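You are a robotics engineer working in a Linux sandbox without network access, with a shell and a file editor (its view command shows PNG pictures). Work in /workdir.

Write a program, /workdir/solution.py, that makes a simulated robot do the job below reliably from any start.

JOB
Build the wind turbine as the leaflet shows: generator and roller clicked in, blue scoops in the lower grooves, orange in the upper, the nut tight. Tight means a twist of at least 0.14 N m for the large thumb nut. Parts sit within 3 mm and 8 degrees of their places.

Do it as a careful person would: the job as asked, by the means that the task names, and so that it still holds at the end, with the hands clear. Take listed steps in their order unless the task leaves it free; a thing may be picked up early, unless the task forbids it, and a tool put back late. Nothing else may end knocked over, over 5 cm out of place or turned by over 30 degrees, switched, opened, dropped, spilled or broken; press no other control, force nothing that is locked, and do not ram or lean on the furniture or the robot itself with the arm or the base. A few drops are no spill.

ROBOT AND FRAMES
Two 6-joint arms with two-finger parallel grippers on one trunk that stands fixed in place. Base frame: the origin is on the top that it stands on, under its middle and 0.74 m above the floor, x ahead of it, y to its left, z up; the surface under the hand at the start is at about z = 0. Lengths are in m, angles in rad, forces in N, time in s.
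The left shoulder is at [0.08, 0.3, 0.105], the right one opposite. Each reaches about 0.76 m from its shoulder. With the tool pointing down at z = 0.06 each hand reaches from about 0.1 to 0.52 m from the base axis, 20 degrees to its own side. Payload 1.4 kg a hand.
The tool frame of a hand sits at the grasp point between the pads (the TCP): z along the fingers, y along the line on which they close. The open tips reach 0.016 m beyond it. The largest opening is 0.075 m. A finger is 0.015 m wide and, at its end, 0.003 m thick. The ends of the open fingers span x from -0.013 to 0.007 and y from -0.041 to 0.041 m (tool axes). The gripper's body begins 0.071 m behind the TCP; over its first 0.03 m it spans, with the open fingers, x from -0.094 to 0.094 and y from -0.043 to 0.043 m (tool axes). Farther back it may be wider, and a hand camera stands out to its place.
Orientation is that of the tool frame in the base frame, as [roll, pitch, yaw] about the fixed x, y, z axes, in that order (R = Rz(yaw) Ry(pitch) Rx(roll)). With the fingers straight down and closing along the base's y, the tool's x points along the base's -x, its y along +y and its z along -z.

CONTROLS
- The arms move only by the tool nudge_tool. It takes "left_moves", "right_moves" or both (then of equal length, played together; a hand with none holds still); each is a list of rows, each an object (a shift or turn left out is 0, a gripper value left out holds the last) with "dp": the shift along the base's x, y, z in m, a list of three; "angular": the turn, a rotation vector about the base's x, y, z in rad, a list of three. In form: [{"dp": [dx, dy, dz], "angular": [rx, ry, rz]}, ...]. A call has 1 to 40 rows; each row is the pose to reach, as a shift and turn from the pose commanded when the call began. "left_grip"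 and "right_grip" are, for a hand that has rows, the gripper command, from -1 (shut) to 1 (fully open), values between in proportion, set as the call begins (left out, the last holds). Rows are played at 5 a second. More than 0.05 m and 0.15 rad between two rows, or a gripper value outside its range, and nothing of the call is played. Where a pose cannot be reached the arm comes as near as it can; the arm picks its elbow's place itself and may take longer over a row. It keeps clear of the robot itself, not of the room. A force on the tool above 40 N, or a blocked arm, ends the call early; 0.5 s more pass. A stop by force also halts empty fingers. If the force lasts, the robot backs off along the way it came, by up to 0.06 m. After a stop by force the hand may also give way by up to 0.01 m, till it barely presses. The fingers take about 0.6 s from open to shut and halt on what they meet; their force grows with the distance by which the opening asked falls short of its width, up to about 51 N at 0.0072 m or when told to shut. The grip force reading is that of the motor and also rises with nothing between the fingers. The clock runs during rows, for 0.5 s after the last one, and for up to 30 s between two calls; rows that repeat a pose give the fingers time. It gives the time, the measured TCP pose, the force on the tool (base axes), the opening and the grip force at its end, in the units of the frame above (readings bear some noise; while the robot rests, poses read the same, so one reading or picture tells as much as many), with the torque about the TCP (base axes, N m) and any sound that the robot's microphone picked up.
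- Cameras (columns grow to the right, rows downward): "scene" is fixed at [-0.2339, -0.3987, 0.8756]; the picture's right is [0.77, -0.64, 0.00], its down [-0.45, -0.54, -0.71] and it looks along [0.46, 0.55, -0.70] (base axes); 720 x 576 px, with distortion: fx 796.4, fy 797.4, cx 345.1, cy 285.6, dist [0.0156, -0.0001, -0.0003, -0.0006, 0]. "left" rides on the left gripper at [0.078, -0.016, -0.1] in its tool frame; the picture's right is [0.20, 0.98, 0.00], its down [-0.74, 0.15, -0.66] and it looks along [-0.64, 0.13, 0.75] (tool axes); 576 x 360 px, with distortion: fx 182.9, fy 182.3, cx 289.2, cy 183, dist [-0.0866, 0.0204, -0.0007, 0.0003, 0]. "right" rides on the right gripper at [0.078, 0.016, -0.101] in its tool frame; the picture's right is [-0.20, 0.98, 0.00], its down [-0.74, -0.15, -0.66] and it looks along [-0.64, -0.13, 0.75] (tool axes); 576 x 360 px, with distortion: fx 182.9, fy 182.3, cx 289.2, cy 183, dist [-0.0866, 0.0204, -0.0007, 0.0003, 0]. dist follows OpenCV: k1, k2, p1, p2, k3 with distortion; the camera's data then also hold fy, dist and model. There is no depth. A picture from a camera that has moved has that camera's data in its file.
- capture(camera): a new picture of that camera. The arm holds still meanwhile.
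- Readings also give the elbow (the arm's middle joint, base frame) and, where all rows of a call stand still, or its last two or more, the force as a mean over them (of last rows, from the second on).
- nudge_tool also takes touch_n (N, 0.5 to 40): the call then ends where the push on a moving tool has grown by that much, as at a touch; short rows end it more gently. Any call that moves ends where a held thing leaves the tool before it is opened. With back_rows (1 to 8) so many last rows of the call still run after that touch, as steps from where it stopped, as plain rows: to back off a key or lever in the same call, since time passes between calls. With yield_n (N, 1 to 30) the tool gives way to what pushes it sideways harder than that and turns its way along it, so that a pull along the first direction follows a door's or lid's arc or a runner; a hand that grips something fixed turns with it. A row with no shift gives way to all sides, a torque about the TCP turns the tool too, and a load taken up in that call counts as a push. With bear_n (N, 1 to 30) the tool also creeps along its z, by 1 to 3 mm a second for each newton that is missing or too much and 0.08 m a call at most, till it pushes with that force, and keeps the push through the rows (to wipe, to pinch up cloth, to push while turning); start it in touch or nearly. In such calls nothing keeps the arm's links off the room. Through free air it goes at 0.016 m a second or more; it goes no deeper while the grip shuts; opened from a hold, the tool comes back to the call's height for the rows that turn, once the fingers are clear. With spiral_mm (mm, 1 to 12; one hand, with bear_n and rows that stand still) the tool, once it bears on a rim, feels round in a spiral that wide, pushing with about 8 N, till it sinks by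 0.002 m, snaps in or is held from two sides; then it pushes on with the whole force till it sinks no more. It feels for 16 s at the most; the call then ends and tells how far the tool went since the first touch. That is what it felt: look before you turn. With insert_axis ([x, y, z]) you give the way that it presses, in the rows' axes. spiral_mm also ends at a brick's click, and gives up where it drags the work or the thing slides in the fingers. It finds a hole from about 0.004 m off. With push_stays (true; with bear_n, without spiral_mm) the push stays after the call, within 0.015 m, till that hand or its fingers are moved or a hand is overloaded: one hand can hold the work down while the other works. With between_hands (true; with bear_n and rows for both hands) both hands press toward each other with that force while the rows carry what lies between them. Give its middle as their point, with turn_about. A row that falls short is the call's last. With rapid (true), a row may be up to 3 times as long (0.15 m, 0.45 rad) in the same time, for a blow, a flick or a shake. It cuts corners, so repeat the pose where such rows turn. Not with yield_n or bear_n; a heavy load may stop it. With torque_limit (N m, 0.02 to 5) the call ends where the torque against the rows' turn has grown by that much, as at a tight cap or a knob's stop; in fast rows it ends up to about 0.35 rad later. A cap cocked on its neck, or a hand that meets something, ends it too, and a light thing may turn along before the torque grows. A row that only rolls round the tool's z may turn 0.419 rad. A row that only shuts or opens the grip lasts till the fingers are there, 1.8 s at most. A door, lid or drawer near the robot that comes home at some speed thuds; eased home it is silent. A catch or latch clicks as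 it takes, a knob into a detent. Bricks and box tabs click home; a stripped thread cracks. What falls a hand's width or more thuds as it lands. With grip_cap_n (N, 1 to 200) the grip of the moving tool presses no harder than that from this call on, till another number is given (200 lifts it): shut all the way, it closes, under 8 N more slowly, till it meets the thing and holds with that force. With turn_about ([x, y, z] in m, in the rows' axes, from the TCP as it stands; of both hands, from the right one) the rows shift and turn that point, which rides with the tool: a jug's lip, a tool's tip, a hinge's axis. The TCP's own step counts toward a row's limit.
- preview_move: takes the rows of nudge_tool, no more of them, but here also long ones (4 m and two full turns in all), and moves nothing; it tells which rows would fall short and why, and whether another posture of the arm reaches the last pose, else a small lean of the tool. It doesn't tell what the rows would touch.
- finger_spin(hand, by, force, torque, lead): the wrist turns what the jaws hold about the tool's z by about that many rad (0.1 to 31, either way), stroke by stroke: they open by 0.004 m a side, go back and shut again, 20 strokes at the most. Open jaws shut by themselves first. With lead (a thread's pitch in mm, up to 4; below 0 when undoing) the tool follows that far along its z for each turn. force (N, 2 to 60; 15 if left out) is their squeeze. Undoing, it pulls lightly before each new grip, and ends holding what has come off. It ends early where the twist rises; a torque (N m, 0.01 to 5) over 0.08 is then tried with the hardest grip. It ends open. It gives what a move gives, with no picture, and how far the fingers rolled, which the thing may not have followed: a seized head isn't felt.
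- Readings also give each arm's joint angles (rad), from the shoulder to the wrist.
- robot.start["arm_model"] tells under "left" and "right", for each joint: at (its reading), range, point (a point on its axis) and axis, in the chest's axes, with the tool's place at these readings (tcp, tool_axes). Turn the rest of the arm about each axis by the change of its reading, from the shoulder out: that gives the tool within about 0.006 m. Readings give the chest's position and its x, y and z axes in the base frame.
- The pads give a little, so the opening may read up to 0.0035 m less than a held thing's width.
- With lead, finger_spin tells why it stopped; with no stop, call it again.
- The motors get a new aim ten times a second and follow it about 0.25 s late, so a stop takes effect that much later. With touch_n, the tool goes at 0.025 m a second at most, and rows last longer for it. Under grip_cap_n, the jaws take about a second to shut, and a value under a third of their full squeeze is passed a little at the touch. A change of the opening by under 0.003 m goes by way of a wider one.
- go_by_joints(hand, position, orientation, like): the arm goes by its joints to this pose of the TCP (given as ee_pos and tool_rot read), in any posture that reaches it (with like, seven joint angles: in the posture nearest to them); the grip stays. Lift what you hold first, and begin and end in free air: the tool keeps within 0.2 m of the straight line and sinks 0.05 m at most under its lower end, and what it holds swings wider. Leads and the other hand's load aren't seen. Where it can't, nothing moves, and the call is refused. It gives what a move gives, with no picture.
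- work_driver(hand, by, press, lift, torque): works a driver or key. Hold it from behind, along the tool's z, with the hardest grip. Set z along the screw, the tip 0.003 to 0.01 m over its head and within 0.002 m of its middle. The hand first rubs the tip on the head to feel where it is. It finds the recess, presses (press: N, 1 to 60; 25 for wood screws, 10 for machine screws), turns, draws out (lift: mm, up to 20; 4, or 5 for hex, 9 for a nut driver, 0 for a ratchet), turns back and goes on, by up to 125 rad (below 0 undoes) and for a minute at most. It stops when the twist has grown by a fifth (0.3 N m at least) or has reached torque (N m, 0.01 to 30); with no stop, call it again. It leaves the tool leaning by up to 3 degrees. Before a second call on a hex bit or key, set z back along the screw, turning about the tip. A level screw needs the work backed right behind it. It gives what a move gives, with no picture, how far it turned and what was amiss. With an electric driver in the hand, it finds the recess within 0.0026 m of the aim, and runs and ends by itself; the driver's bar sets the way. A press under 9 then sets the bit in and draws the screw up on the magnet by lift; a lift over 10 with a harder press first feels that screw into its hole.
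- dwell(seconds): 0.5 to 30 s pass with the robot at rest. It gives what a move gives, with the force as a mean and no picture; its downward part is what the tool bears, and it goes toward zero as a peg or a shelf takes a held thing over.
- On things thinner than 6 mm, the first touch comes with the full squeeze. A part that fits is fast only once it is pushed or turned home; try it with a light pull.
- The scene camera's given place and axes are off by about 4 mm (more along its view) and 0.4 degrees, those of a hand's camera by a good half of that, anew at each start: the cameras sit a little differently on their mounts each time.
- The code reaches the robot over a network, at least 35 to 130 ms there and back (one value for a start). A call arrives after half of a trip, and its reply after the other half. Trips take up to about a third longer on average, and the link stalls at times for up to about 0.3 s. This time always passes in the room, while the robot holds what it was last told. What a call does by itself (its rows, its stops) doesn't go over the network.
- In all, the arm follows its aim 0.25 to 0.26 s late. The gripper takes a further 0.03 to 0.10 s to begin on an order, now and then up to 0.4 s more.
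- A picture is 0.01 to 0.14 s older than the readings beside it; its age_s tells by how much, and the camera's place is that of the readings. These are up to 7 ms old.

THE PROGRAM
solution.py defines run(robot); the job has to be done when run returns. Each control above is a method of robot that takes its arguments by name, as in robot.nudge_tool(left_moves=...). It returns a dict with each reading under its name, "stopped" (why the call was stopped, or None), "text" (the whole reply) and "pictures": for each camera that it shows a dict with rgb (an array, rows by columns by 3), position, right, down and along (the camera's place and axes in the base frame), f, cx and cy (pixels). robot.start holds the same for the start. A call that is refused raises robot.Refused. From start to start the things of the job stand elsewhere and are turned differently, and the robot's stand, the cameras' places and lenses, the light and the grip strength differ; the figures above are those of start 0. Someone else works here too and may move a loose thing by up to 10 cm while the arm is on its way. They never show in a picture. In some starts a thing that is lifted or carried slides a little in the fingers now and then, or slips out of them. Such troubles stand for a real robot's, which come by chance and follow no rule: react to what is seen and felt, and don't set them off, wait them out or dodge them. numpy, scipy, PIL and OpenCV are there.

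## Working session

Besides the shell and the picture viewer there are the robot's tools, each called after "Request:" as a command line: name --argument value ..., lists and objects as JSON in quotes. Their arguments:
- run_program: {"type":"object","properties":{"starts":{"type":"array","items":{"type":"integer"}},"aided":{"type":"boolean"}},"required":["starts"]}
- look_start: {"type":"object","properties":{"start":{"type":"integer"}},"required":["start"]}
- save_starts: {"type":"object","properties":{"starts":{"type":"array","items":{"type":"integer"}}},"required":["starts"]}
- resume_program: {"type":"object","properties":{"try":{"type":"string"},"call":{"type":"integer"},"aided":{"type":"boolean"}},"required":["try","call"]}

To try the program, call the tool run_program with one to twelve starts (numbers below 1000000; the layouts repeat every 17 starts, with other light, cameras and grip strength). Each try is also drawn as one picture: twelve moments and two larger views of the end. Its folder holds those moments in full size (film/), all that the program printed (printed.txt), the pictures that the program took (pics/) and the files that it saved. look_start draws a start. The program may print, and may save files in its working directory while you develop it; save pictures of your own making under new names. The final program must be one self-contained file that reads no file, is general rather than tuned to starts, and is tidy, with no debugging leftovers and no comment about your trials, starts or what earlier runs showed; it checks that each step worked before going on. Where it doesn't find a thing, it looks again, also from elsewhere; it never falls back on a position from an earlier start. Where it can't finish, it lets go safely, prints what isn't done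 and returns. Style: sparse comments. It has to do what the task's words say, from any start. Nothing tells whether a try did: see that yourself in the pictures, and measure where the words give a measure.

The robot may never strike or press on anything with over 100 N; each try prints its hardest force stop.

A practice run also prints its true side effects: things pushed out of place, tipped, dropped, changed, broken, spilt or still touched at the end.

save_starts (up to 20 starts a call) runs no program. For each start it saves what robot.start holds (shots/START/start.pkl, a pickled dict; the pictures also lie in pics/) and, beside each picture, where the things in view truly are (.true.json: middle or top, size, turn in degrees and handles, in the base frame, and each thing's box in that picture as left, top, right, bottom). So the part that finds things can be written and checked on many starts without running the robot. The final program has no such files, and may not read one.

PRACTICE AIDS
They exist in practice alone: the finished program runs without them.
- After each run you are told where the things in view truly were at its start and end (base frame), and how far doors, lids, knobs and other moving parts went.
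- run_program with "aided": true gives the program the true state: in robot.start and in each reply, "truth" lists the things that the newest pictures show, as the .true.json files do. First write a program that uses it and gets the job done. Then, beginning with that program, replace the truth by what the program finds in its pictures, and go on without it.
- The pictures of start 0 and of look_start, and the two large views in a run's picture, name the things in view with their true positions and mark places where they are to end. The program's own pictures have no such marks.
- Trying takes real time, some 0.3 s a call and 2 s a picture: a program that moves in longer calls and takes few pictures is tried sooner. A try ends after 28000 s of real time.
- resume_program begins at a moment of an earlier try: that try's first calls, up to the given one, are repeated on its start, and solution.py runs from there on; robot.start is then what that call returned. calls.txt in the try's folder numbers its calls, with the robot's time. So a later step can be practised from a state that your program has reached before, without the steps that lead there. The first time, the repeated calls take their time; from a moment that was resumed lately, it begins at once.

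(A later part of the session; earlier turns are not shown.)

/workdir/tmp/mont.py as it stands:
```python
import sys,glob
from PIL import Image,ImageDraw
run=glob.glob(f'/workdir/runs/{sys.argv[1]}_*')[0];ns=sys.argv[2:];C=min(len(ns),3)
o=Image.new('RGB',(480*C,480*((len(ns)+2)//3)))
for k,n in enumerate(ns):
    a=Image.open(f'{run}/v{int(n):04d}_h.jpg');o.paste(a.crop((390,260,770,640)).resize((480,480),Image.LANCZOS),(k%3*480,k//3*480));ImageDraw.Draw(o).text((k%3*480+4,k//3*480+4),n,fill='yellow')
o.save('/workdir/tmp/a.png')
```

Request:
run_program --starts '[1,6]' --aided true

```text
start 1: the program crashed; ended at 234 s after 178 calls; force stops 0; side effects: none; picture: runs/022_start1/film.png
truly, at the start (base frame, m): ball bearing middle [0.272, 0.067, 0.004], turned -53.0 degrees; drive wheel middle [0.157, 0.029, 0.007], turned -38.0 degrees; rotor plate middle [0.414, 0.321, 0.028], turned -73.0 degrees; blue scoop middle [0.185, -0.063, 0.026], turned 15.0 degrees; blue scoop middle [0.37, -0.075, 0.026], turned 123.0 degrees; blue scoop middle [0.264, 0.256, 0.026], turned -3.0 degrees; rotor plate middle [0.457, 0.149, 0.028], turned -160.0 degrees; orange scoop middle [0.273, 0.338, 0.026], turned -44.0 degrees; orange scoop middle [0.212, -0.116, 0.026], turned 49.0 degrees; orange scoop middle [0.442, -0.079, 0.026], turned 136.0 degrees; rotor disc middle [0.208, 0.442, 0.007], turned 156.0 degrees; generator middle [0.132, -0.116, 0.018], turned -60.0 degrees; drive roller middle [0.391, 0.009, 0.006], turned -84.0 degrees; large thumb nut middle [0.453, -0.003, 0.008], turned -56.0 degrees; axle keeper middle [0.395, -0.32, 0.005], turned -90.0 degrees; axle keeper middle [0.395, -0.26, 0.005], turned -90.0 degrees
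truly, at the end (base frame, m): rotor plate middle [0.345, 0.175, 0.086], turned -89.0 degrees; blue scoop middle [0.185, -0.063, 0.026], turned 15.0 degrees; blue scoop middle [0.37, -0.075, 0.026], turned 123.0 degrees; blue scoop middle [0.264, 0.256, 0.026], turned -3.0 degrees; rotor plate middle [0.457, 0.149, 0.028], turned -160.0 degrees; orange scoop middle [0.273, 0.338, 0.026], turned -44.0 degrees; orange scoop middle [0.212, -0.116, 0.026], turned 49.0 degrees; orange scoop middle [0.442, -0.079, 0.026], turned 136.0 degrees; rotor disc middle [0.208, 0.442, 0.007], turned 156.0 degrees; generator middle [0.345, 0.14, 0.035], turned -38.0 degrees; large thumb nut middle [0.453, -0.003, 0.008], turned -56.0 degrees; wheel axle middle [0.285, -0.31, 0.022], turned -90.0 degrees; buggy chassis middle [0.455, -0.51, 0.028], turned -90.0 degrees; axle keeper middle [0.395, -0.32, 0.005], turned -90.0 degrees; wheel axle middle [0.285, -0.23, 0.022], turned -90.0 degrees; turbine leaflet middle [0.645, 0.149, 0.133], turned -91.0 degrees
l 118 t144.1
real 117
plan wheel 1.3 left [161.  34.] tilt 45 arc 24 spot None
  [122 t150.9] look (1180, 1297) 0.9s ODD orange(3.5 4.8 0 0.1)
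pick off [ 1.78 -1.04 -1.12] closed [ 1.02 -1.19 -0.93] gap 54.9
[137] wheel lined off 0.5 0.2 153.4 | err 5.6 4.2 -0.1 | foot 198 tilt 0 (0.1) | lag 2 -2.1 1.8 | F 1.5 -2.2 2.2
[139] wheel entered off -0.1 -0.3 142.9 | err 4.9 3.7 0.3 | foot 187 tilt 0 (0.1) | lag 2.2 -1.5 0.9 | F 3.9 -1 4.1
[142] wheel lowered off -0 -0.1 42.7 | err 5 4.9 -0.8 | foot 88 tilt 0 (0.2) | lag -0.1 -0.3 -1.2 | F -1 1.3 5.7
let go wheel (172, 204) [ 0.22 -0.05 -0.14  0.22 -0.01  2.53]
[146] done wheel est -0 -0.2 44.9 lean -0.2 0 true ('-5 -5 51', '45 58', 0.0, 0) err (3.3 5.7 0.3) base -1.6 0.9 lag -0.9 0.5 0.6 F 0.5 0.6 -3.7
SAVED s4 at call 146 t184.4
real 152
plan plate 2.1 left [417. 327.] tilt 42 arc -45 spot None
pick off [-0.5  -0.51 -1.01] closed [-0.03 -1.25 -2.22] gap 16.3
slid 2.1 [-1.25  0.05 -0.23  0.98 -2.59  1.21]
slid 2.0 [-1.48 -0.41  0.73  0.46  0.37 -0.26]
[165] plate lined off 0.1 -0.5 140.4 | err 5.1 4.5 0.4 | foot 197 tilt 1 (0.1) | lag 1.9 -1.1 1.6 | F 3.8 -1.7 4.5
[167] plate entered off -0.7 -0.7 128.4 | err 4.3 4.4 0.5 | foot 185 tilt 1 (0.2) | lag 2.8 -0.3 2.2 | F 3.2 -1.3 3.8
[170] plate lowered off -0 -0.4 -0.8 | err 5 4.7 -0.8 | foot 57 tilt 1 (0.2) | lag 0.7 0.4 -2.6 | F -1.3 -0.5 8.4
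let go plate (251, 367) [ 0.14 -0.18  0.13  0.26 -0.31  0.73]
[174] done plate est -0.2 -0.1 58.1 lean -0.2 0.3 true ('-5 -5 86', '58 114', -89.0, 0) err (3.1 5.9 0.2 -0.2) base -1.6 0.8 lag -1.6 0.5 0.2 F 1.3 -1.1 -2
SAVED s5 at call 174 t224.8
real 188
plan blue 2.9 left [266. 253.] tilt 10 arc 5 spot None
Traceback (most recent call last):
  File "solution.py", line 7, in run
    job.fit(*step);tell(cell,cell.fitted[-1],'done');save(job,f's{k+1}');print('real',round(time.time()-t0))
    ~~~~~~~^^^^^^^
  File "/workdir/dev/i_job.py", line 202, in fit
    self.fetch(kind, seats, depth)
    ~~~~~~~~~~^^^^^^^^^^^^^^^^^^^^
  File "/workdir/dev/i_job.py", line 139, in fetch
    self.pick(plan.arm, plan.part, plan.grasp)
    ~~~~~~~~~^^^^^^^^^^^^^^^^^^^^^^^^^^^^^^^^^
  File "/workdir/dev/i_job.py", line 70, in pick
    raise Setback(f'the {part.kind} is not where it was')
f_arm.Setback: the blue is not where it was

start 6: the program crashed; ended at 59 s after 27 calls; force stops 0; side effects: none; picture: runs/022_start6/film.png
truly, at the start (base frame, m): ball bearing middle [0.366, -0.088, 0.004], turned -1.0 degrees; drive wheel middle [0.233, 0.041, 0.007], turned 48.0 degrees; rotor plate middle [0.458, 0.365, 0.028], turned 109.0 degrees; blue scoop middle [0.259, 0.329, 0.026], turned 103.0 degrees; blue scoop middle [0.237, 0.265, 0.026], turned 38.0 degrees; blue scoop middle [0.223, 0.153, 0.026], turned -127.0 degrees; rotor plate middle [0.473, 0.187, 0.028], turned -88.0 degrees; orange scoop middle [0.178, -0.149, 0.026], turned -68.0 degrees; orange scoop middle [0.469, 0.037, 0.026], turned 120.0 degrees; orange scoop middle [0.412, 0.012, 0.026], turned 79.0 degrees; rotor disc middle [0.181, 0.463, 0.007], turned 124.0 degrees; generator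 middle [0.176, 0.282, 0.018], turned -62.0 degrees; drive roller middle [0.309, 0.252, 0.006], turned -118.0 degrees; large thumb nut middle [0.41, -0.152, 0.008], turned 164.0 degrees; axle keeper middle [0.395, -0.32, 0.005], turned -90.0 degrees; axle keeper middle [0.395, -0.26, 0.005], turned -90.0 degrees
truly, at the end (base frame, m): ball bearing middle [0.366, -0.088, 0.004], turned -1.0 degrees; drive wheel middle [0.233, 0.041, 0.007], turned 48.0 degrees; rotor plate middle [0.458, 0.365, 0.028], turned 109.0 degrees; blue scoop middle [0.259, 0.329, 0.026], turned 103.0 degrees; blue scoop middle [0.237, 0.265, 0.026], turned 38.0 degrees; blue scoop middle [0.223, 0.153, 0.026], turned -127.0 degrees; rotor plate middle [0.473, 0.187, 0.028], turned -88.0 degrees; orange scoop middle [0.469, 0.037, 0.026], turned 120.0 degrees; orange scoop middle [0.412, 0.012, 0.026], turned 79.0 degrees; rotor disc middle [0.181, 0.463, 0.007], turned 124.0 degrees; generator middle [0.176, 0.282, 0.018], turned -62.0 degrees; drive roller middle [0.309, 0.252, 0.006], turned -118.0 degrees; large thumb nut middle [0.41, -0.152, 0.008], turned 164.0 degrees; wheel axle middle [0.285, -0.31, 0.022], turned -90.0 degrees; buggy chassis middle [0.455, -0.51, 0.028], turned -90.0 degrees; axle keeper middle [0.395, -0.32, 0.005], turned -90.0 degrees
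  [5] found disc [177. 466.] (-4 3.4 0)
  [5] found blue [214. 162.] (-1.7 3.4 -0 -0.2)
  [5] found blue [241. 261.] (-1.7 3 -0 1.2)
  [5] found blue [266. 336.] (-1.8 4.6 -0 -0.2)
  [5] found orange [476.  47.] (-1.5 5.8 0 -3.7)
  [5] found orange [419.  15.] (-1.5 4.3 -0 0.3)
  [5] found plate [471. 191.] (-1.8 4.3 0 0.2)
  [5] found plate [455. 369.] (-3 4.4 0 0.3)
  [5] found wheel [231.  44.] (-1.8 3.4 -0.5)
  [5] found generator [174. 285.] (-2.1 2.9 -0.5)
  [5] found roller [307. 256.] (-2.5 3.9 -0.1)
  [7] found nut [ 410. -148.] (0 4.3 -0.8)
  [7] found bearing [365. -84.] (-0.9 3.8 0)
  [9 t20.5] look (763, 807) 0.4s ODD disc(-4.3 4 0)
  [12] found disc [181. 466.] (-0.3 3.4 0)
  [13 t27.6] look (726, 822) 0.4s ODD generator(2.4 1.6 -0.5)
  [22] found orange [ 173. -151.] (3.4 1.6 -0 2.8)
SAVED s0 at call 22 t44.5
plan generator 2.9 left [179. 284.] tilt 0 arc -12 spot None
Traceback (most recent call last):
  File "solution.py", line 7, in run
    job.fit(*step);tell(cell,cell.fitted[-1],'done');save(job,f's{k+1}');print('real',round(time.time()-t0))
    ~~~~~~~^^^^^^^
  File "/workdir/dev/i_job.py", line 202, in fit
    self.fetch(kind, seats, depth)
    ~~~~~~~~~~^^^^^^^^^^^^^^^^^^^^
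  File "/workdir/dev/i_job.py", line 139, in fetch
    self.pick(plan.arm, plan.part, plan.grasp)
    ~~~~~~~~~^^^^^^^^^^^^^^^^^^^^^^^^^^^^^^^^^
  File "/workdir/dev/i_job.py", line 70, in pick
    raise Setback(f'the {part.kind} is not where it was')
f_arm.Setback: the generator is not where it was
```

```bash
cd /workdir; grep -v "found\|SAVED\|done" runs/022_start1/printed.txt | cut -c1-150
```

```text
plan generator 2.8 left [ 135. -111.] tilt 10 arc -168 spot None
pick off [ 0.82 -1.22 -0.63] closed [ 0.37 -0.72 -1.37] gap 26.8
[35] generator lined off 0.7 0.4 8.3 | err 5.7 3.4 -0.2 | foot 24 tilt 2 (0.1) | lag 0.9 -1.5 -0.5 | F -0.4 0 1.6
[37] generator entered off 0.6 -1.4 0.4 | err 5.6 3.8 -1.1 | foot 16 tilt 2 (0.5) | lag 0.3 -0.2 -2.4 | F -1.5 0 3
[39] generator pressed off 0.6 -0.8 -0.2 | err 5.6 4.4 -0.7 | foot 16 tilt 2 (0.5) | lag 0.3 -0.9 -3.8 | F 2.7 -3.2 8.5
[41] generator pressed off 0.4 -0.9 -0.7 | err 5.3 4.3 -1.2 | foot 16 tilt 2 (0.6) | lag 0.7 -0.6 -5.3 | F 2.2 -1.9 13.2
[43] generator pressed off 0.3 -0.9 -1.4 | err 5.3 4.3 -1.9 | foot 16 tilt 2 (0.6) | lag 0.8 -0.6 -6.6 | F -1.4 1.1 17
[45] generator pressed off 0.1 -0.8 -1.8 | err 5.1 4.4 -2.3 | foot 16 tilt 2 (0.6) | lag 1 -0.7 -8.2 | F 0.3 0 23.1
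[47] generator pressed off -0.8 -0.5 -2.6 | err 4.2 4.7 -3.1 | foot 16 tilt 2 (0.6) | lag 1.9 -0.9 -9.4 | F 0.4 0.8 26.1
  [48 t65.5] heard: pop
let go generator (61, 73) [ 0.07 -0.05  0.9   0.05  0.06  0.  ]
real 56
plan roller 2.4 left [395.  14.] tilt 10 arc -144 spot None
pick off [-1.09  0.01 -1.07] closed [-0.85 -0.38 -1.42] gap 12.9
  [64 t83.0] look (1087, 1251) 0.8s ODD roller(3.5 6 0.2 tilt 1/0.2)
  [67 t87.2] look (1532, 1710) 0.7s ODD roller(3.5 6.1 0.4 tilt 1/0.7)
  [71 t90.3] look (1498, 1663) 0.7s ODD roller(3.2 5.9 0.7 tilt 1/0.4)
[71] roller lined off 0.4 0.4 11.5 | err 4.8 4.8 0.7 | foot 53 tilt 1 (0.4) | lag 1 -1 0.6 | F 3.6 -2.3 1.6
[73] roller entered off -0.2 1 2.5 | err 5.1 5.4 -0.3 | foot 45 tilt 0 (0.2) | lag 1.2 -2 -0.9 | F -0.6 -1.4 3.1
[75] roller pressed off -0.1 1.2 0.7 | err 5.3 5.6 -0.1 | foot 43 tilt 0 (0.2) | lag 1 -2.2 -1.1 | F -3.3 1.1 2.2
  [76 t95.8] heard: snap
[77] roller pressed off -0.1 0.9 -0.4 | err 5.3 5.3 -0.2 | foot 42 tilt 0 (0.2) | lag 1.1 -1.7 -2 | F -1.5 0.2 3.8
[79] roller pressed off -0.2 1 -0.8 | err 5.2 5.5 -0.6 | foot 42 tilt 0 (0.2) | lag 1.2 -1.9 -3.6 | F 2.5 -1.6 10.3
[81] roller pressed off -0.1 1.1 -1.3 | err 5.2 5.6 -1.1 | foot 42 tilt 0 (0.2) | lag 1.2 -2 -5.1 | F 2.8 -1.9 13.9
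[83] roller pressed off -0.3 1.1 -1.7 | err 5 5.5 -1.5 | foot 42 tilt 0 (0.1) | lag 1.3 -2.1 -6.7 | F 1.3 -1.7 18.1
[85] roller pressed off -0.3 0.9 -1.9 | err 5 5.4 -1.8 | foot 42 tilt 0 (0.0) | lag 1.6 -1.5 -8.4 | F 0.6 -0.3 21.2
let go roller (45, 51) [-0.    0.13  1.4  -0.05 -0.02  0.  ]
real 87
plan bearing 1.9 left [276.  73.] tilt 45 arc 84 spot None
pick off [-0.99 -0.18  0.02] closed [-0.78  0.78  0.  ] gap 20.7
[109] bearing lined off -0.5 0.2 160.5 | err 5.5 5.2 0.5 | foot 197 tilt 1 (0.3) | lag 1.6 -1.8 2.2 | F 1.5 -2.4 0.2
[111] bearing entered off -0 -0.3 151.1 | err 5 4.7 0.1 | foot 188 tilt 1 (0.1) | lag 1.7 -1.1 1 | F 3.2 -2 3.4
[114] bearing lowered off 0.3 -0 48.9 | err 5.3 5 -1.1 | foot 87 tilt 1 (0.1) | lag -0.4 -0.4 -3.3 | F -11.7 5 3.3
let go bearing (50, 52) [ 0.1   0.    0.2   0.11  0.05 -0.  ]
real 117
plan wheel 1.3 left [161.  34.] tilt 45 arc 24 spot None
  [122 t150.9] look (1180, 1297) 0.9s ODD orange(3.5 4.8 0 0.1)
pick off [ 1.78 -1.04 -1.12] closed [ 1.02 -1.19 -0.93] gap 54.9
[137] wheel lined off 0.5 0.2 153.4 | err 5.6 4.2 -0.1 | foot 198 tilt 0 (0.1) | lag 2 -2.1 1.8 | F 1.5 -2.2 2.2
[139] wheel entered off -0.1 -0.3 142.9 | err 4.9 3.7 0.3 | foot 187 tilt 0 (0.1) | lag 2.2 -1.5 0.9 | F 3.9 -1 4.1
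[142] wheel lowered off -0 -0.1 42.7 | err 5 4.9 -0.8 | foot 88 tilt 0 (0.2) | lag -0.1 -0.3 -1.2 | F -1 1.3 5.7
let go wheel (172, 204) [ 0.22 -0.05 -0.14  0.22 -0.01  2.53]
real 152
plan plate 2.1 left [417. 327.] tilt 42 arc -45 spot None
pick off [-0.5  -0.51 -1.01] closed [-0.03 -1.25 -2.22] gap 16.3
slid 2.1 [-1.25  0.05 -0.23  0.98 -2.59  1.21]
slid 2.0 [-1.48 -0.41  0.73  0.46  0.37 -0.26]
[165] plate lined off 0.1 -0.5 140.4 | err 5.1 4.5 0.4 | foot 197 tilt 1 (0.1) | lag 1.9 -1.1 1.6 | F 3.8 -1.7 4.5
[167] plate entered off -0.7 -0.7 128.4 | err 4.3 4.4 0.5 | foot 185 tilt 1 (0.2) | lag 2.8 -0.3 2.2 | F 3.2 -1.3 3.8
[170] plate lowered off -0 -0.4 -0.8 | err 5 4.7 -0.8 | foot 57 tilt 1 (0.2) | lag 0.7 0.4 -2.6 | F -1.3 -0.5 8.4
let go plate (251, 367) [ 0.14 -0.18  0.13  0.26 -0.31  0.73]
real 188
plan blue 2.9 left [266. 253.] tilt 10 arc 5 spot None
Traceback (most recent call last):
  File "solution.py", line 7, in run
  File "/workdir/dev/i_job.py", line 202, in fit
    self.fetch(kind, seats, depth)
    ~~~~~~~~~~^^^^^^^^^^^^^^^^^^^^
  File "/workdir/dev/i_job.py", line 139, in fetch
    self.pick(plan.arm, plan.part, plan.grasp)
    ~~~~~~~~~^^^^^^^^^^^^^^^^^^^^^^^^^^^^^^^^^
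  File "/workdir/dev/i_job.py", line 70, in pick
    raise Setback(f'the {part.kind} is not where it was')
f_arm.Setback: the blue is not where it was
```

```bash
cd /workdir; ls runs/022_start1/*.jpg | tail -8; ls runs/022_start6/*.jpg | tail -2; python3 tmp/mont.py 022 157 160 173 177 30 51
```

```text
runs/022_start1/v0165_h.jpg
runs/022_start1/v0165_s.jpg
runs/022_start1/v0167_h.jpg
runs/022_start1/v0170_h.jpg
runs/022_start1/v0174_h.jpg
runs/022_start1/v0174_s.jpg
runs/022_start1/v0178_h.jpg
runs/022_start1/v0178_s.jpg
runs/022_start6/v0027_h.jpg
runs/022_start6/v0027_s.jpgTraceback (most recent call last):
  File "/workdir/tmp/mont.py", line 6, in <module>
    a=Image.open(f'{run}/v{int(n):04d}_h.jpg');o.paste(a.crop((390,260,770,640)).resize((480,480),Image.LANCZOS),(k%3*480,k//3*480));ImageDraw.Draw(o).text((k%3*480+4,k//3*480+4),n,fill='yellow')
    fp = builtins.open(filename, "rb")
FileNotFoundError: [Errno 2] No such file or directory: '/workdir/runs/022_start6/v0157_h.jpg'
```

View /workdir/tmp/a.png

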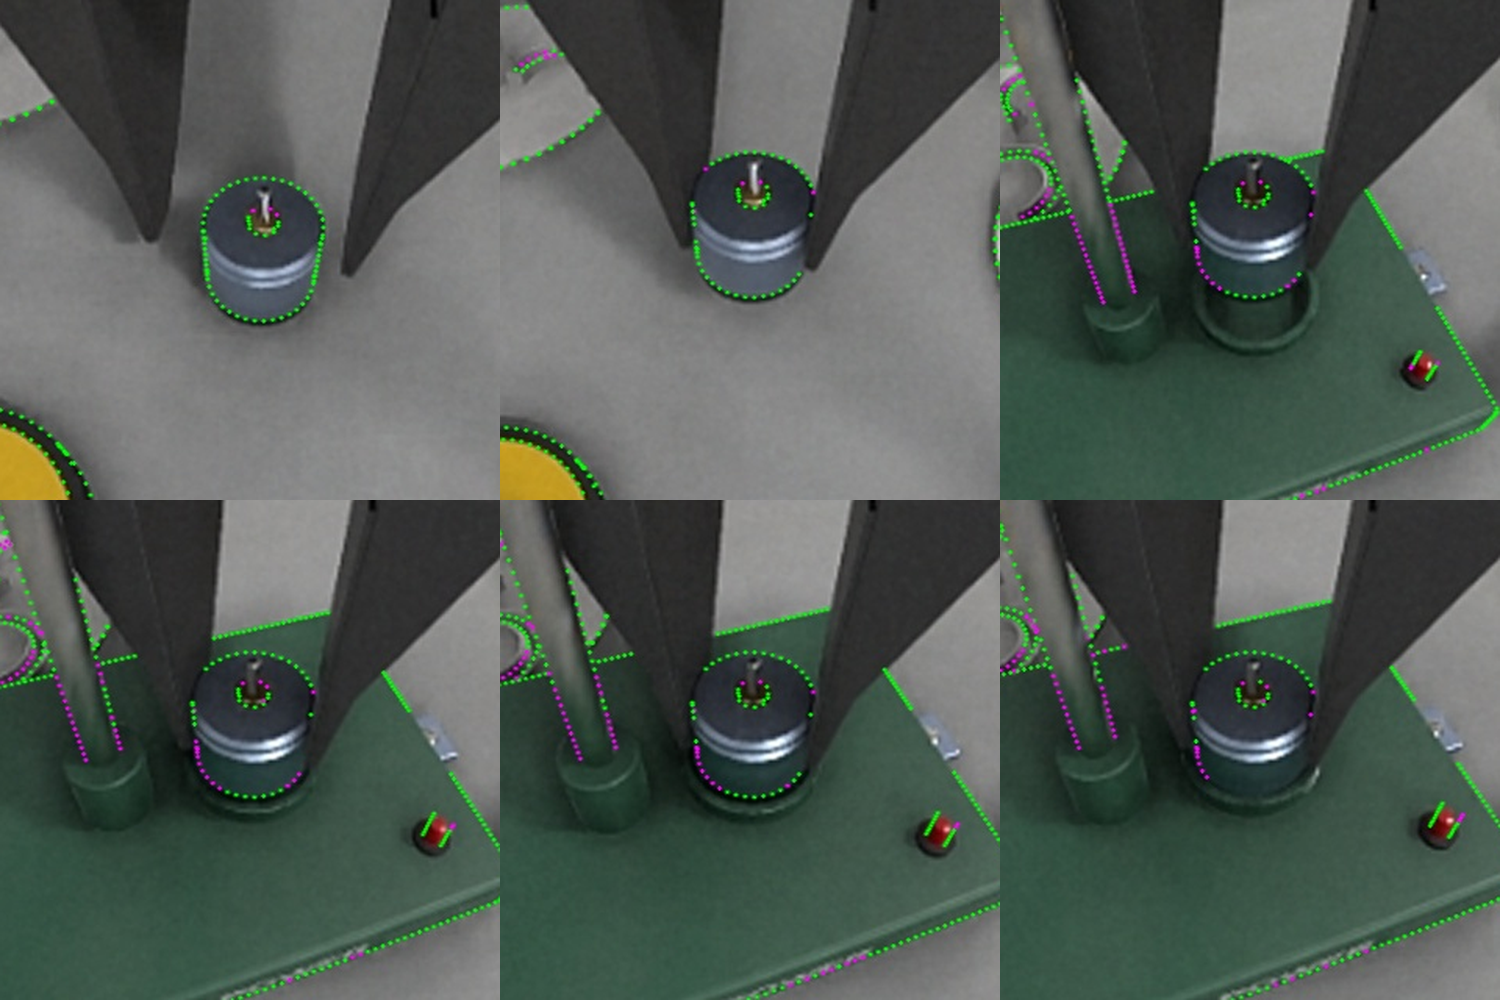

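```bash
cd /workdir && ls && wc -l dev/*.py && cat solution.py && cat dev/a_core.py
```

```text
dev
dev_old
pics
runs
shots
solution.py
start0
tmp
  164 dev/a_core.py
  218 dev/b_shapes.py
  267 dev/c_vision.py
   96 dev/d_body.py
  150 dev/e_find.py
  192 dev/f_arm.py
  168 dev/g_cell.py
  122 dev/h_plan.py
  212 dev/i_job.py
   29 dev/x_ba.py
   75 dev/x_dev.py
   53 dev/x_fake.py
   34 dev/x_probe.py
    8 dev/x_sheet.py
   47 dev/x_util.py
 1835 total
import sys
sys.path.insert(0,'/workdir/dev')
from x_dev import *
def run(robot):
    t0=time.time();job=Job(Tap(robot));cell=job.cell;cell.explore();save(job,'s0')
    for k,step in enumerate(LEAFLET[:-1]):
        job.fit(*step);tell(cell,cell.fitted[-1],'done');save(job,f's{k+1}');print('real',round(time.time()-t0))
"""Builds the wind turbine kit in the order of its leaflet."""
import collections
import functools
import itertools

import cv2
import numpy as np
from scipy.sparse.csgraph import dijkstra
from scipy.spatial import ConvexHull
from scipy.spatial.distance import cdist
from scipy.spatial.transform import Rotation

MM = 0.001
DEG = np.pi / 180
UP = np.array([0.0, 0.0, 1.0])


# ---------------------------------------------------------------- geometry

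def rot_x(a):
    c, s = np.cos(a), np.sin(a)
    return np.array([[1, 0, 0], [0, c, -s], [0, s, c]])


def rot_y(a):
    c, s = np.cos(a), np.sin(a)
    return np.array([[c, 0, s], [0, 1, 0], [-s, 0, c]])


def rot_z(a):
    c, s = np.cos(a), np.sin(a)
    return np.array([[c, -s, 0], [s, c, 0], [0, 0, 1]])


def rot_exp(v):
    return cv2.Rodrigues(np.array(v, float))[0]


def rot_log(R):
    return Rotation.from_matrix(R).as_rotvec()


def wrap(a, period=2 * np.pi):
    return (a + period / 2) % period - period / 2


def norm(v):
    return np.sqrt(np.sum(np.square(v), axis=-1))


def unit(v):
    return v / np.maximum(norm(v), 1e-12)[..., None]


def heading(v):
    return np.arctan2(v[1], v[0])


def polar(a, r=1.0, z=0.0):
    return np.stack(np.broadcast_arrays(r * np.cos(a), r * np.sin(a), z), -1)


class Pose:
    def __init__(self, p=(0, 0, 0), R=None):
        self.p = np.array(p, float)
        self.R = np.eye(3) if R is None else R

    def __matmul__(self, other):
        return Pose(self.p + self.R @ other.p, self.R @ other.R)

    def __call__(self, points):
        return np.asarray(points, float) @ self.R.T + self.p

    def inv(self):
        return Pose(-self.p @ self.R, self.R.T)

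    def local(self, points):
        return (points - self.p) @ self.R

    def shifted(self, d):
        return Pose(self.p + d, self.R)

    def raised(self, dz):
        return self.shifted(dz * UP)

    def plus(self, step):
        """Shift by step[:3] and turn about the own origin by step[3:], both in outer axes."""
        return Pose(self.p + step[:3], rot_exp(step[3:]) @ self.R)

    def minus(self, other):
        return np.r_[self.p - other.p, rot_log(self.R @ other.R.T)]

    @property
    def yaw(self):
        return heading(self.R[:, 0])

    @property
    def lean(self):
        return np.arccos(np.clip(self.R[2, 2], -1, 1))


def upright(p, yaw=0.0):
    return Pose(p, rot_z(yaw))


# -------------------------------------------------------------- kinematics

FINGERS_DOWN = np.diag([-1.0, 1.0, -1.0])
LINKS = np.array([[0.02, 0, 0], [0, 0, 0.264], [0.245, 0, 0.06], [0, 0, -0.074], [0, 0, 0], [-0.044, 0, -0.1663]])
JOINT_AXES = (2, 1, 1, 1, 0, 2)
JOINT_LOW = np.array([-2.58, -1.536, -1.536, -3.107, -1.536, -2.059])
JOINT_HIGH = np.array([2.58, 2.059, 1.483, -0.035, 1.536, 2.059])
SIDE = {'left': 1, 'right': -1}


def hand_rotation(yaw, tilt):
    """Pads upright, the camera looking along yaw, the fingers leaning that way by tilt."""
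    return rot_z(yaw) @ rot_y(-tilt) @ FINGERS_DOWN


def arm_root(hand):
    return np.array([0.06, 0.3 * SIDE[hand], 0.105])


def forward(hand, q):
    """Tool pose, joint points and joint axes."""
    p, R = arm_root(hand), np.eye(3)
    points, axes = np.empty((6, 3)), np.empty((6, 3))
    for j, axis in enumerate(JOINT_AXES):
        points[j], axes[j] = p, R[:, axis]
        R = R @ (rot_x, rot_y, rot_z)[axis](q[j])
        p = p + R @ LINKS[j]
    return Pose(p, R @ FINGERS_DOWN), points, axes


def inverse(hand, pose):
    """Joint angles with the elbow up, or None beyond reach. Limits are not applied."""
    R = pose.R @ FINGERS_DOWN
    wrist = pose.p - R @ LINKS[5] - arm_root(hand)
    q1 = heading(wrist)
    M = rot_z(-q1) @ R
    pitch, q5, q6 = np.arctan2(M[0, 2], M[2, 2]), -np.arcsin(np.clip(M[1, 2], -1, 1)), np.arctan2(M[1, 0], M[1, 1])
    r = np.hypot(wrist[0], wrist[1]) - LINKS[0, 0] - LINKS[3, 2] * np.sin(pitch)
    z = wrist[2] - LINKS[3, 2] * np.cos(pitch)
    upper, fore = norm(LINKS[1]), norm(LINKS[2])
    cosine = (r * r + z * z - upper ** 2 - fore ** 2) / (2 * upper * fore)
    if abs(cosine) >= 1:
        return None
    bend = np.arccos(cosine)
    q2 = np.arctan2(r, z) - np.arctan2(fore * np.sin(bend), upper + fore * cosine)
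    q3 = bend - np.arctan2(LINKS[2, 0], LINKS[2, 2])
    return np.array([q1, q2, q3, pitch - q2 - q3, q5, q6])


def joint_room(q):
    """Least distance to a joint's end or to the outstretched elbow."""
    if q is None:
        return -1.0
    return min(np.min(q - JOINT_LOW), np.min(JOINT_HIGH - q), q[2] + 1.05)


def jacobian(hand, q, point=None):
    pose, points, axes = forward(hand, q)
    return np.vstack([np.cross(axes, (pose.p if point is None else point) - points).T, axes.T])
```

```bash
cd /workdir && cat dev/b_shapes.py
```

```text
from a_core import *


# ------------------------------------------------------------------ shapes

COLOURS = {
    'table': (140, 140, 140), 'pine': (52, 92, 70), 'green': (45, 120, 50), 'blue': (40, 70, 145),
    'orange': (180, 92, 35), 'yellow': (210, 172, 42), 'red': (150, 35, 30), 'black': (38, 38, 38),
    'white': (190, 190, 190), 'groove': (135, 135, 135), 'slate': (105, 122, 145), 'steel': (130, 130, 130),
    'brass': (140, 120, 70), 'hole': (45, 45, 45), 'finger': (55, 55, 55), 'unknown': (100, 100, 100),
}
PAINT = {name: i for i, name in enumerate(COLOURS)}
OPPONENT = np.array([[1 / 3, 1 / 3, 1 / 3], [0.7071, -0.7071, 0], [0.4082, 0.4082, -0.8165]], np.float32)
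SHADES = np.array(list(COLOURS.values())) @ OPPONENT.T


def spread(length, step, least):
    n = int(np.clip(length / step, least, 70))
    return (np.arange(n) + 0.5) / n


def straight(a, b, out, step):
    s = spread(norm(b - a), step, 1)[:, None]
    return a + s * (b - a), np.tile(unit(b - a), (len(s), 1)), np.tile(out, (len(s), 1))


class Round:
    """Upright cylinder, tube or half tube (mm). Its edges: T top, B bottom, t and b inner, S sides, E ends."""

    def __init__(self, paint, radius, z0, z1, edges='', bore=0.0, at=(0, 0), facing=None):
        self.paint, self.edges, self.facing = PAINT[paint], edges, facing
        self.radius, self.bore, self.z0, self.z1 = radius * MM, bore * MM, z0 * MM, z1 * MM
        self.at = np.array([at[0], at[1], 0]) * MM
        self.corners = self.at + np.array([[-self.radius, -self.radius, self.z0], [self.radius, self.radius, self.z1]])

    def covers(self, x, y):
        return True if self.facing is None else x * np.cos(self.facing) + y * np.sin(self.facing) >= 0

    def distance(self, points):
        x, y, z = ((points - self.at) @ rot_z(self.facing or 0)).T
        if self.facing is None:
            side = np.hypot(x, y) - self.radius
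        else:
            middle = (self.radius + self.bore) / 2
            side = np.where(x > 0, np.abs(np.hypot(x, y) - middle), np.hypot(x, np.abs(y) - middle))
            side = side - (self.radius - middle)
        over = np.maximum(z - self.z1, self.z0 - z)
        return np.hypot(np.maximum(side, 0), np.maximum(over, 0)) + np.minimum(np.maximum(side, over), 0)

    def depth(self, eye, rays):
        ex, ey, ez = eye - self.at
        dx, dy, dz = rays.T
        a, b = dx * dx + dy * dy + 1e-12, ex * dx + ey * dy
        t = ((self.z1 if ez > self.z0 else self.z0) - ez) / (dz + 1e-12)
        x, y = ex + t * dx, ey + t * dy
        rr = x * x + y * y
        best = np.where((rr <= self.radius ** 2) & (rr >= self.bore ** 2) & (t > 0) & self.covers(x, y), t, np.inf)
        for r in (self.radius, self.bore) if self.bore else (self.radius,):
            disc = b * b - a * (ex * ex + ey * ey - r * r)
            root = np.sqrt(np.abs(disc))
            for sign in (-1, 1) if self.bore else (-1,):
                t = (sign * root - b) / a
                z = ez + t * dz
                hit = (disc > 0) & (t > 0) & (t < best) & (z >= self.z0) & (z <= self.z1)
                best = np.where(hit & self.covers(ex + t * dx, ey + t * dy), t, best)
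        return best

    def arc(self, step):
        span = 2 * np.pi if self.facing is None else np.pi
        return (self.facing or 0) + span * (spread(self.radius * span, step, 10) - 0.5)

    def curves(self, eye, step):
        """Edges as (points, tangents, directions out of the solid)."""
        a = self.arc(step)
        for key, r, z, out, up in (('T', self.radius, self.z1, 1, 1), ('B', self.radius, self.z0, 1, 0),
                                   ('t', self.bore, self.z1, -1, 1), ('b', self.bore, self.z0, -1, 0)):
            if key in self.edges and r > step / 2:
                yield self.at + polar(a, r, z), polar(a + np.pi / 2), polar(a, out, up)
        posts = []
        away = np.hypot(*(eye - self.at)[:2])
        if 'S' in self.edges and away > self.radius:
            for a in heading(eye - self.at) + np.arccos(self.radius / away) * np.array([-1, 1]):
                if self.covers(np.cos(a), np.sin(a)):
                    posts.append((polar(a, self.radius), polar(a)))
        if 'E' in self.edges:
            for a in self.facing + np.array([-np.pi, np.pi]) / 2:
                posts += [(polar(a, r), polar(a, out) - polar(self.facing))
                          for r, out in ((self.radius, 1), (self.bore, -1))]
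        for foot, out in posts:
            yield straight(self.at + foot + self.z0 * UP, self.at + foot + self.z1 * UP, out, step)


class Block:
    """Convex solid given by its corners (mm); its edges are pairs of their numbers."""

    def __init__(self, paint, corners, edges=()):
        self.paint, self.corners, self.edges = PAINT[paint], np.array(list(corners)) * MM, edges
        self.planes = np.unique(ConvexHull(self.corners).equations.round(7), axis=0)

    def distance(self, points):
        return (points @ self.planes[:, :3].T + self.planes[:, 3]).max(1)

    def depth(self, eye, rays):
        rate = rays @ self.planes[:, :3].T + 1e-12
        t = -(self.planes[:, :3] @ eye + self.planes[:, 3]) / rate
        enter, leave = np.where(rate < 0, t, -np.inf).max(1), np.where(rate > 0, t, np.inf).min(1)
        return np.where((enter < leave) & (enter > 0), enter, np.inf)

    def curves(self, eye, step):
        for i, j in self.edges:
            a, b = self.corners[i], self.corners[j]
            faces = np.abs(self.planes @ np.r_[(a + b) / 2, 1]) < 1e-6
            yield straight(a, b, self.planes[faces, :3].sum(0), step)


class Clutter(Block):
    """A region that is taken up by other things, except round the places where parts have stood."""

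    def __init__(self, *sides):
        super().__init__('unknown', itertools.product(*sides))
        self.clearings = [np.zeros(2)]

    def distance(self, points):
        return np.maximum(super().distance(points), 0.05 - cdist(points[:, :2], self.clearings).min(1))


class Balls:
    """Rough bulk of the robot's parts (m)."""
    paint = PAINT['unknown']

    def __init__(self, centres, radii):
        self.centres, self.radii = centres, radii
        self.corners = np.vstack([centres - radii[:, None], centres + radii[:, None]])

    def distance(self, points):
        return (cdist(points, self.centres) - self.radii).min(1)

    def depth(self, eye, rays):
        along = rays @ (self.centres - eye).T
        inside = along ** 2 - norm(self.centres - eye) ** 2 + self.radii ** 2
        return np.where((inside > 0) & (along > 0), along, np.inf).min(1)


def box(paint, xs, ys, zs, edges=()):
    return Block(paint, itertools.product(xs, ys, zs), edges)


class Shape:
    def __init__(self, *solids):
        self.solids = solids
        corners = np.vstack([s.corners for s in solids])
        self.middle = (corners.min(0) + corners.max(0)) / 2
        self.size = norm(corners.max(0) - self.middle)
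        self.radius, self.height = corners[:, 0].max(), corners[:, 2].max()


DIM = dict(
    bx0=-54.3, bx1=84.3, by=49.4, bz=15.2, boss_r=8, boss_z=37, shaft_r=3.95, shaft_z=195, sock_x=35, sock_r=17, sock_b=14.5,
    sock_z=21, led_x=69.5, led_y=-34, led_r=2.4, led_z=27,
    gen_r=13.6, gen_z=23.1, gen_foot=2, col_r=3.4, col_z=24.5, pin_r=1.2, pin_z=35,
    rol_r=6.7, rol_z=11.8, rol_h=1.7,
    bea_r=11, bea_z=8, seal_o=9.1, seal_i=6.3, bea_h=4.3,
    whe_r=27.9, whe_z=8.7, whe_y=25.1, whe_yz=8.9, whe_hub=9, whe_top=12.9, whe_h=4,
    pla_r=52, pla_z=2.9, hub_r=9, hub_z=56, pla_h=4, gro_c=30, gro_z=7.5, gro_o=18.6, gro_i=15.4,
    sco_r=17.9, sco_i=16.1, sco_z=52,
    dis_r=52, dis_z=2.4, dis_hub=9, dis_top=14, dis_h=3.9,
    nut_r=14.6, nut_z=14.5, nut_h=4, bz0=1.2, sco_0=.9, rol_0=1, whe_0=.7, pla_0=2.5, dis_0=1.4, nut_0=3,
    fin_z=14.0, fin_zb=14.4, fin_f=7, fin_b=-4.8, fin_t=2.3, fin_B=-29.5, fin_T=7.45, fin_F=7.2, fin_y=-0.25, fin_Y=0.25)
BOX_EDGES = [(i, i + bit) for i in range(8) for bit in (1, 2, 4) if not i & bit]
THIRDS = np.arange(3) * 2 * np.pi / 3


def make_shapes(D):
    d = type('D', (), D)
    def scoop(paint):
        return Shape(Round(paint, d.sco_r, d.sco_0, d.sco_z, 'TBtbSE', d.sco_i, facing=0))
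    def finger(side):
        tip = [(d.fin_b, d.fin_y, d.fin_zb), (d.fin_b, d.fin_t, d.fin_zb), (d.fin_f, d.fin_y, d.fin_z), (d.fin_f, d.fin_t, d.fin_z),
               (d.fin_B, d.fin_Y, -15), (d.fin_B, d.fin_T, -15), (d.fin_F, d.fin_Y, -15), (d.fin_F, d.fin_T, -15)]
        root = tip[4:] + [(x, y, z) for z in (-52, -72) for x in (-58, 7) for y in (2, 24)]
        return Shape(Block('finger', np.array(tip) * (1, side, 1), ((0, 4), (3, 7), (0, 2), (2, 3))),
                     Block('unknown', np.array(root) * (1, side, 1)))
    return {
        'base': Shape(box('pine', (d.bx0, d.bx1), (-d.by, d.by), (d.bz0, d.bz), BOX_EDGES), Round('pine', d.boss_r, d.bz, d.boss_z),
                      Round('steel', d.shaft_r, d.boss_z, d.shaft_z, 'ST'),
                      Round('pine', d.sock_r, d.bz, d.sock_z, '', d.sock_b, (d.sock_x, 0)),
                      Round('red', d.led_r, d.bz, d.led_z, 'S', at=(d.led_x, d.led_y)), box('unknown', (-73, 103), (-11, 11), (0, 3))),
        'generator': Shape(Round('slate', d.gen_r, d.gen_foot, d.gen_z, 'TBS'), Round('black', d.gen_r - .1, 0, d.gen_foot),
                           Round('brass', d.col_r, d.gen_z, d.col_z, 'TB'), Round('steel', d.pin_r, d.col_z, d.pin_z)),
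        'roller': Shape(Round('red', d.rol_r, d.rol_0, d.rol_z, 'TBS'), Round('hole', d.rol_h, 2, d.rol_z + .05, 'T')),
        'bearing': Shape(Round('steel', d.bea_r, 0, d.bea_z), Round('black', d.seal_o, 1, d.bea_z + .05, 'Tt', d.seal_i),
                         Round('black', d.bea_h, 1, d.bea_z + .05)),
        'wheel': Shape(Round('black', d.whe_r, d.whe_0, d.whe_z, 'TBS'), Round('yellow', d.whe_y, 1, d.whe_yz, 'T'),
                       Round('yellow', d.whe_hub, 1, d.whe_top), Round('hole', d.whe_h, 1, d.whe_top + .05, 'T')),
        'plate': Shape(Round('white', d.pla_r, d.pla_0, d.pla_z, 'TB'), Round('white', d.hub_r, 0, d.hub_z, 'TS'),
                       Round('hole', d.pla_h, 1, d.hub_z + .05, 'T'),
                       *(Round('white', 20.5, 3, d.gro_z, '', 13.5, polar(a, d.gro_c), a + np.pi / 2) for a in THIRDS),
                       *(Round('groove', d.gro_o, 3, d.gro_z + .05, 'Tt', d.gro_i, polar(a, d.gro_c), a + np.pi / 2) for a in THIRDS)),
        'blue': scoop('blue'), 'orange': scoop('orange'),
        'disc': Shape(Round('green', d.dis_r, d.dis_0, d.dis_z, 'TB'), Round('green', d.dis_hub, 0, d.dis_top, 'TS'),
                      Round('hole', d.dis_h, 1, d.dis_top + .05, 'T')),
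        'nut': Shape(Round('black', d.nut_r, d.nut_0, d.nut_z, 'TBS')),
        'finger+': finger(1), 'finger-': finger(-1),
    }


SHAPES = make_shapes(DIM)
SHAPES['palm'] = Shape(box('unknown', (-94, 8), (-45, 45), (-95, -64)), Round('unknown', 30, -220, -95, at=(-44, 0)))
SHAPES['leaflets'] = Shape(Block('unknown', [(x, y, z) for x in (-245, 900) for y, z in ((205, 0), (205, 8), (370, 260), (420, 260), (420, 0))]))
SHAPES['wall'] = Shape(box('unknown', (-600, -490), (-600, 600), (0, 900)))
SHAPES['other kit'] = Shape(Clutter((345, 900), (-125, 190), (0, 56)))
SHAPES['trunk'] = Shape(Round('unknown', 53, 0, 30), Round('unknown', 42, 30, 60),
                        Balls(np.linspace((0, 0, 0.08), (-0.16, 0, 0.54), 20), np.full(20, 0.03)),
                        Balls(np.array([(-0.16, 0, 0.6), (-0.115, 0, 0.68)]), np.array([0.04, 0.06])),
                        *(Round('unknown', 45, 0, 80, at=(60, y)) for y in (-300, 300)),
                        *(box('unknown', (20, 100), (y - 103, y + 103), (0, 22)) for y in (-300, 300)))
GROOVE = upright((0.030, 0, 0.003), np.pi / 2)
GROOVE_DEPTH = 0.0045
```

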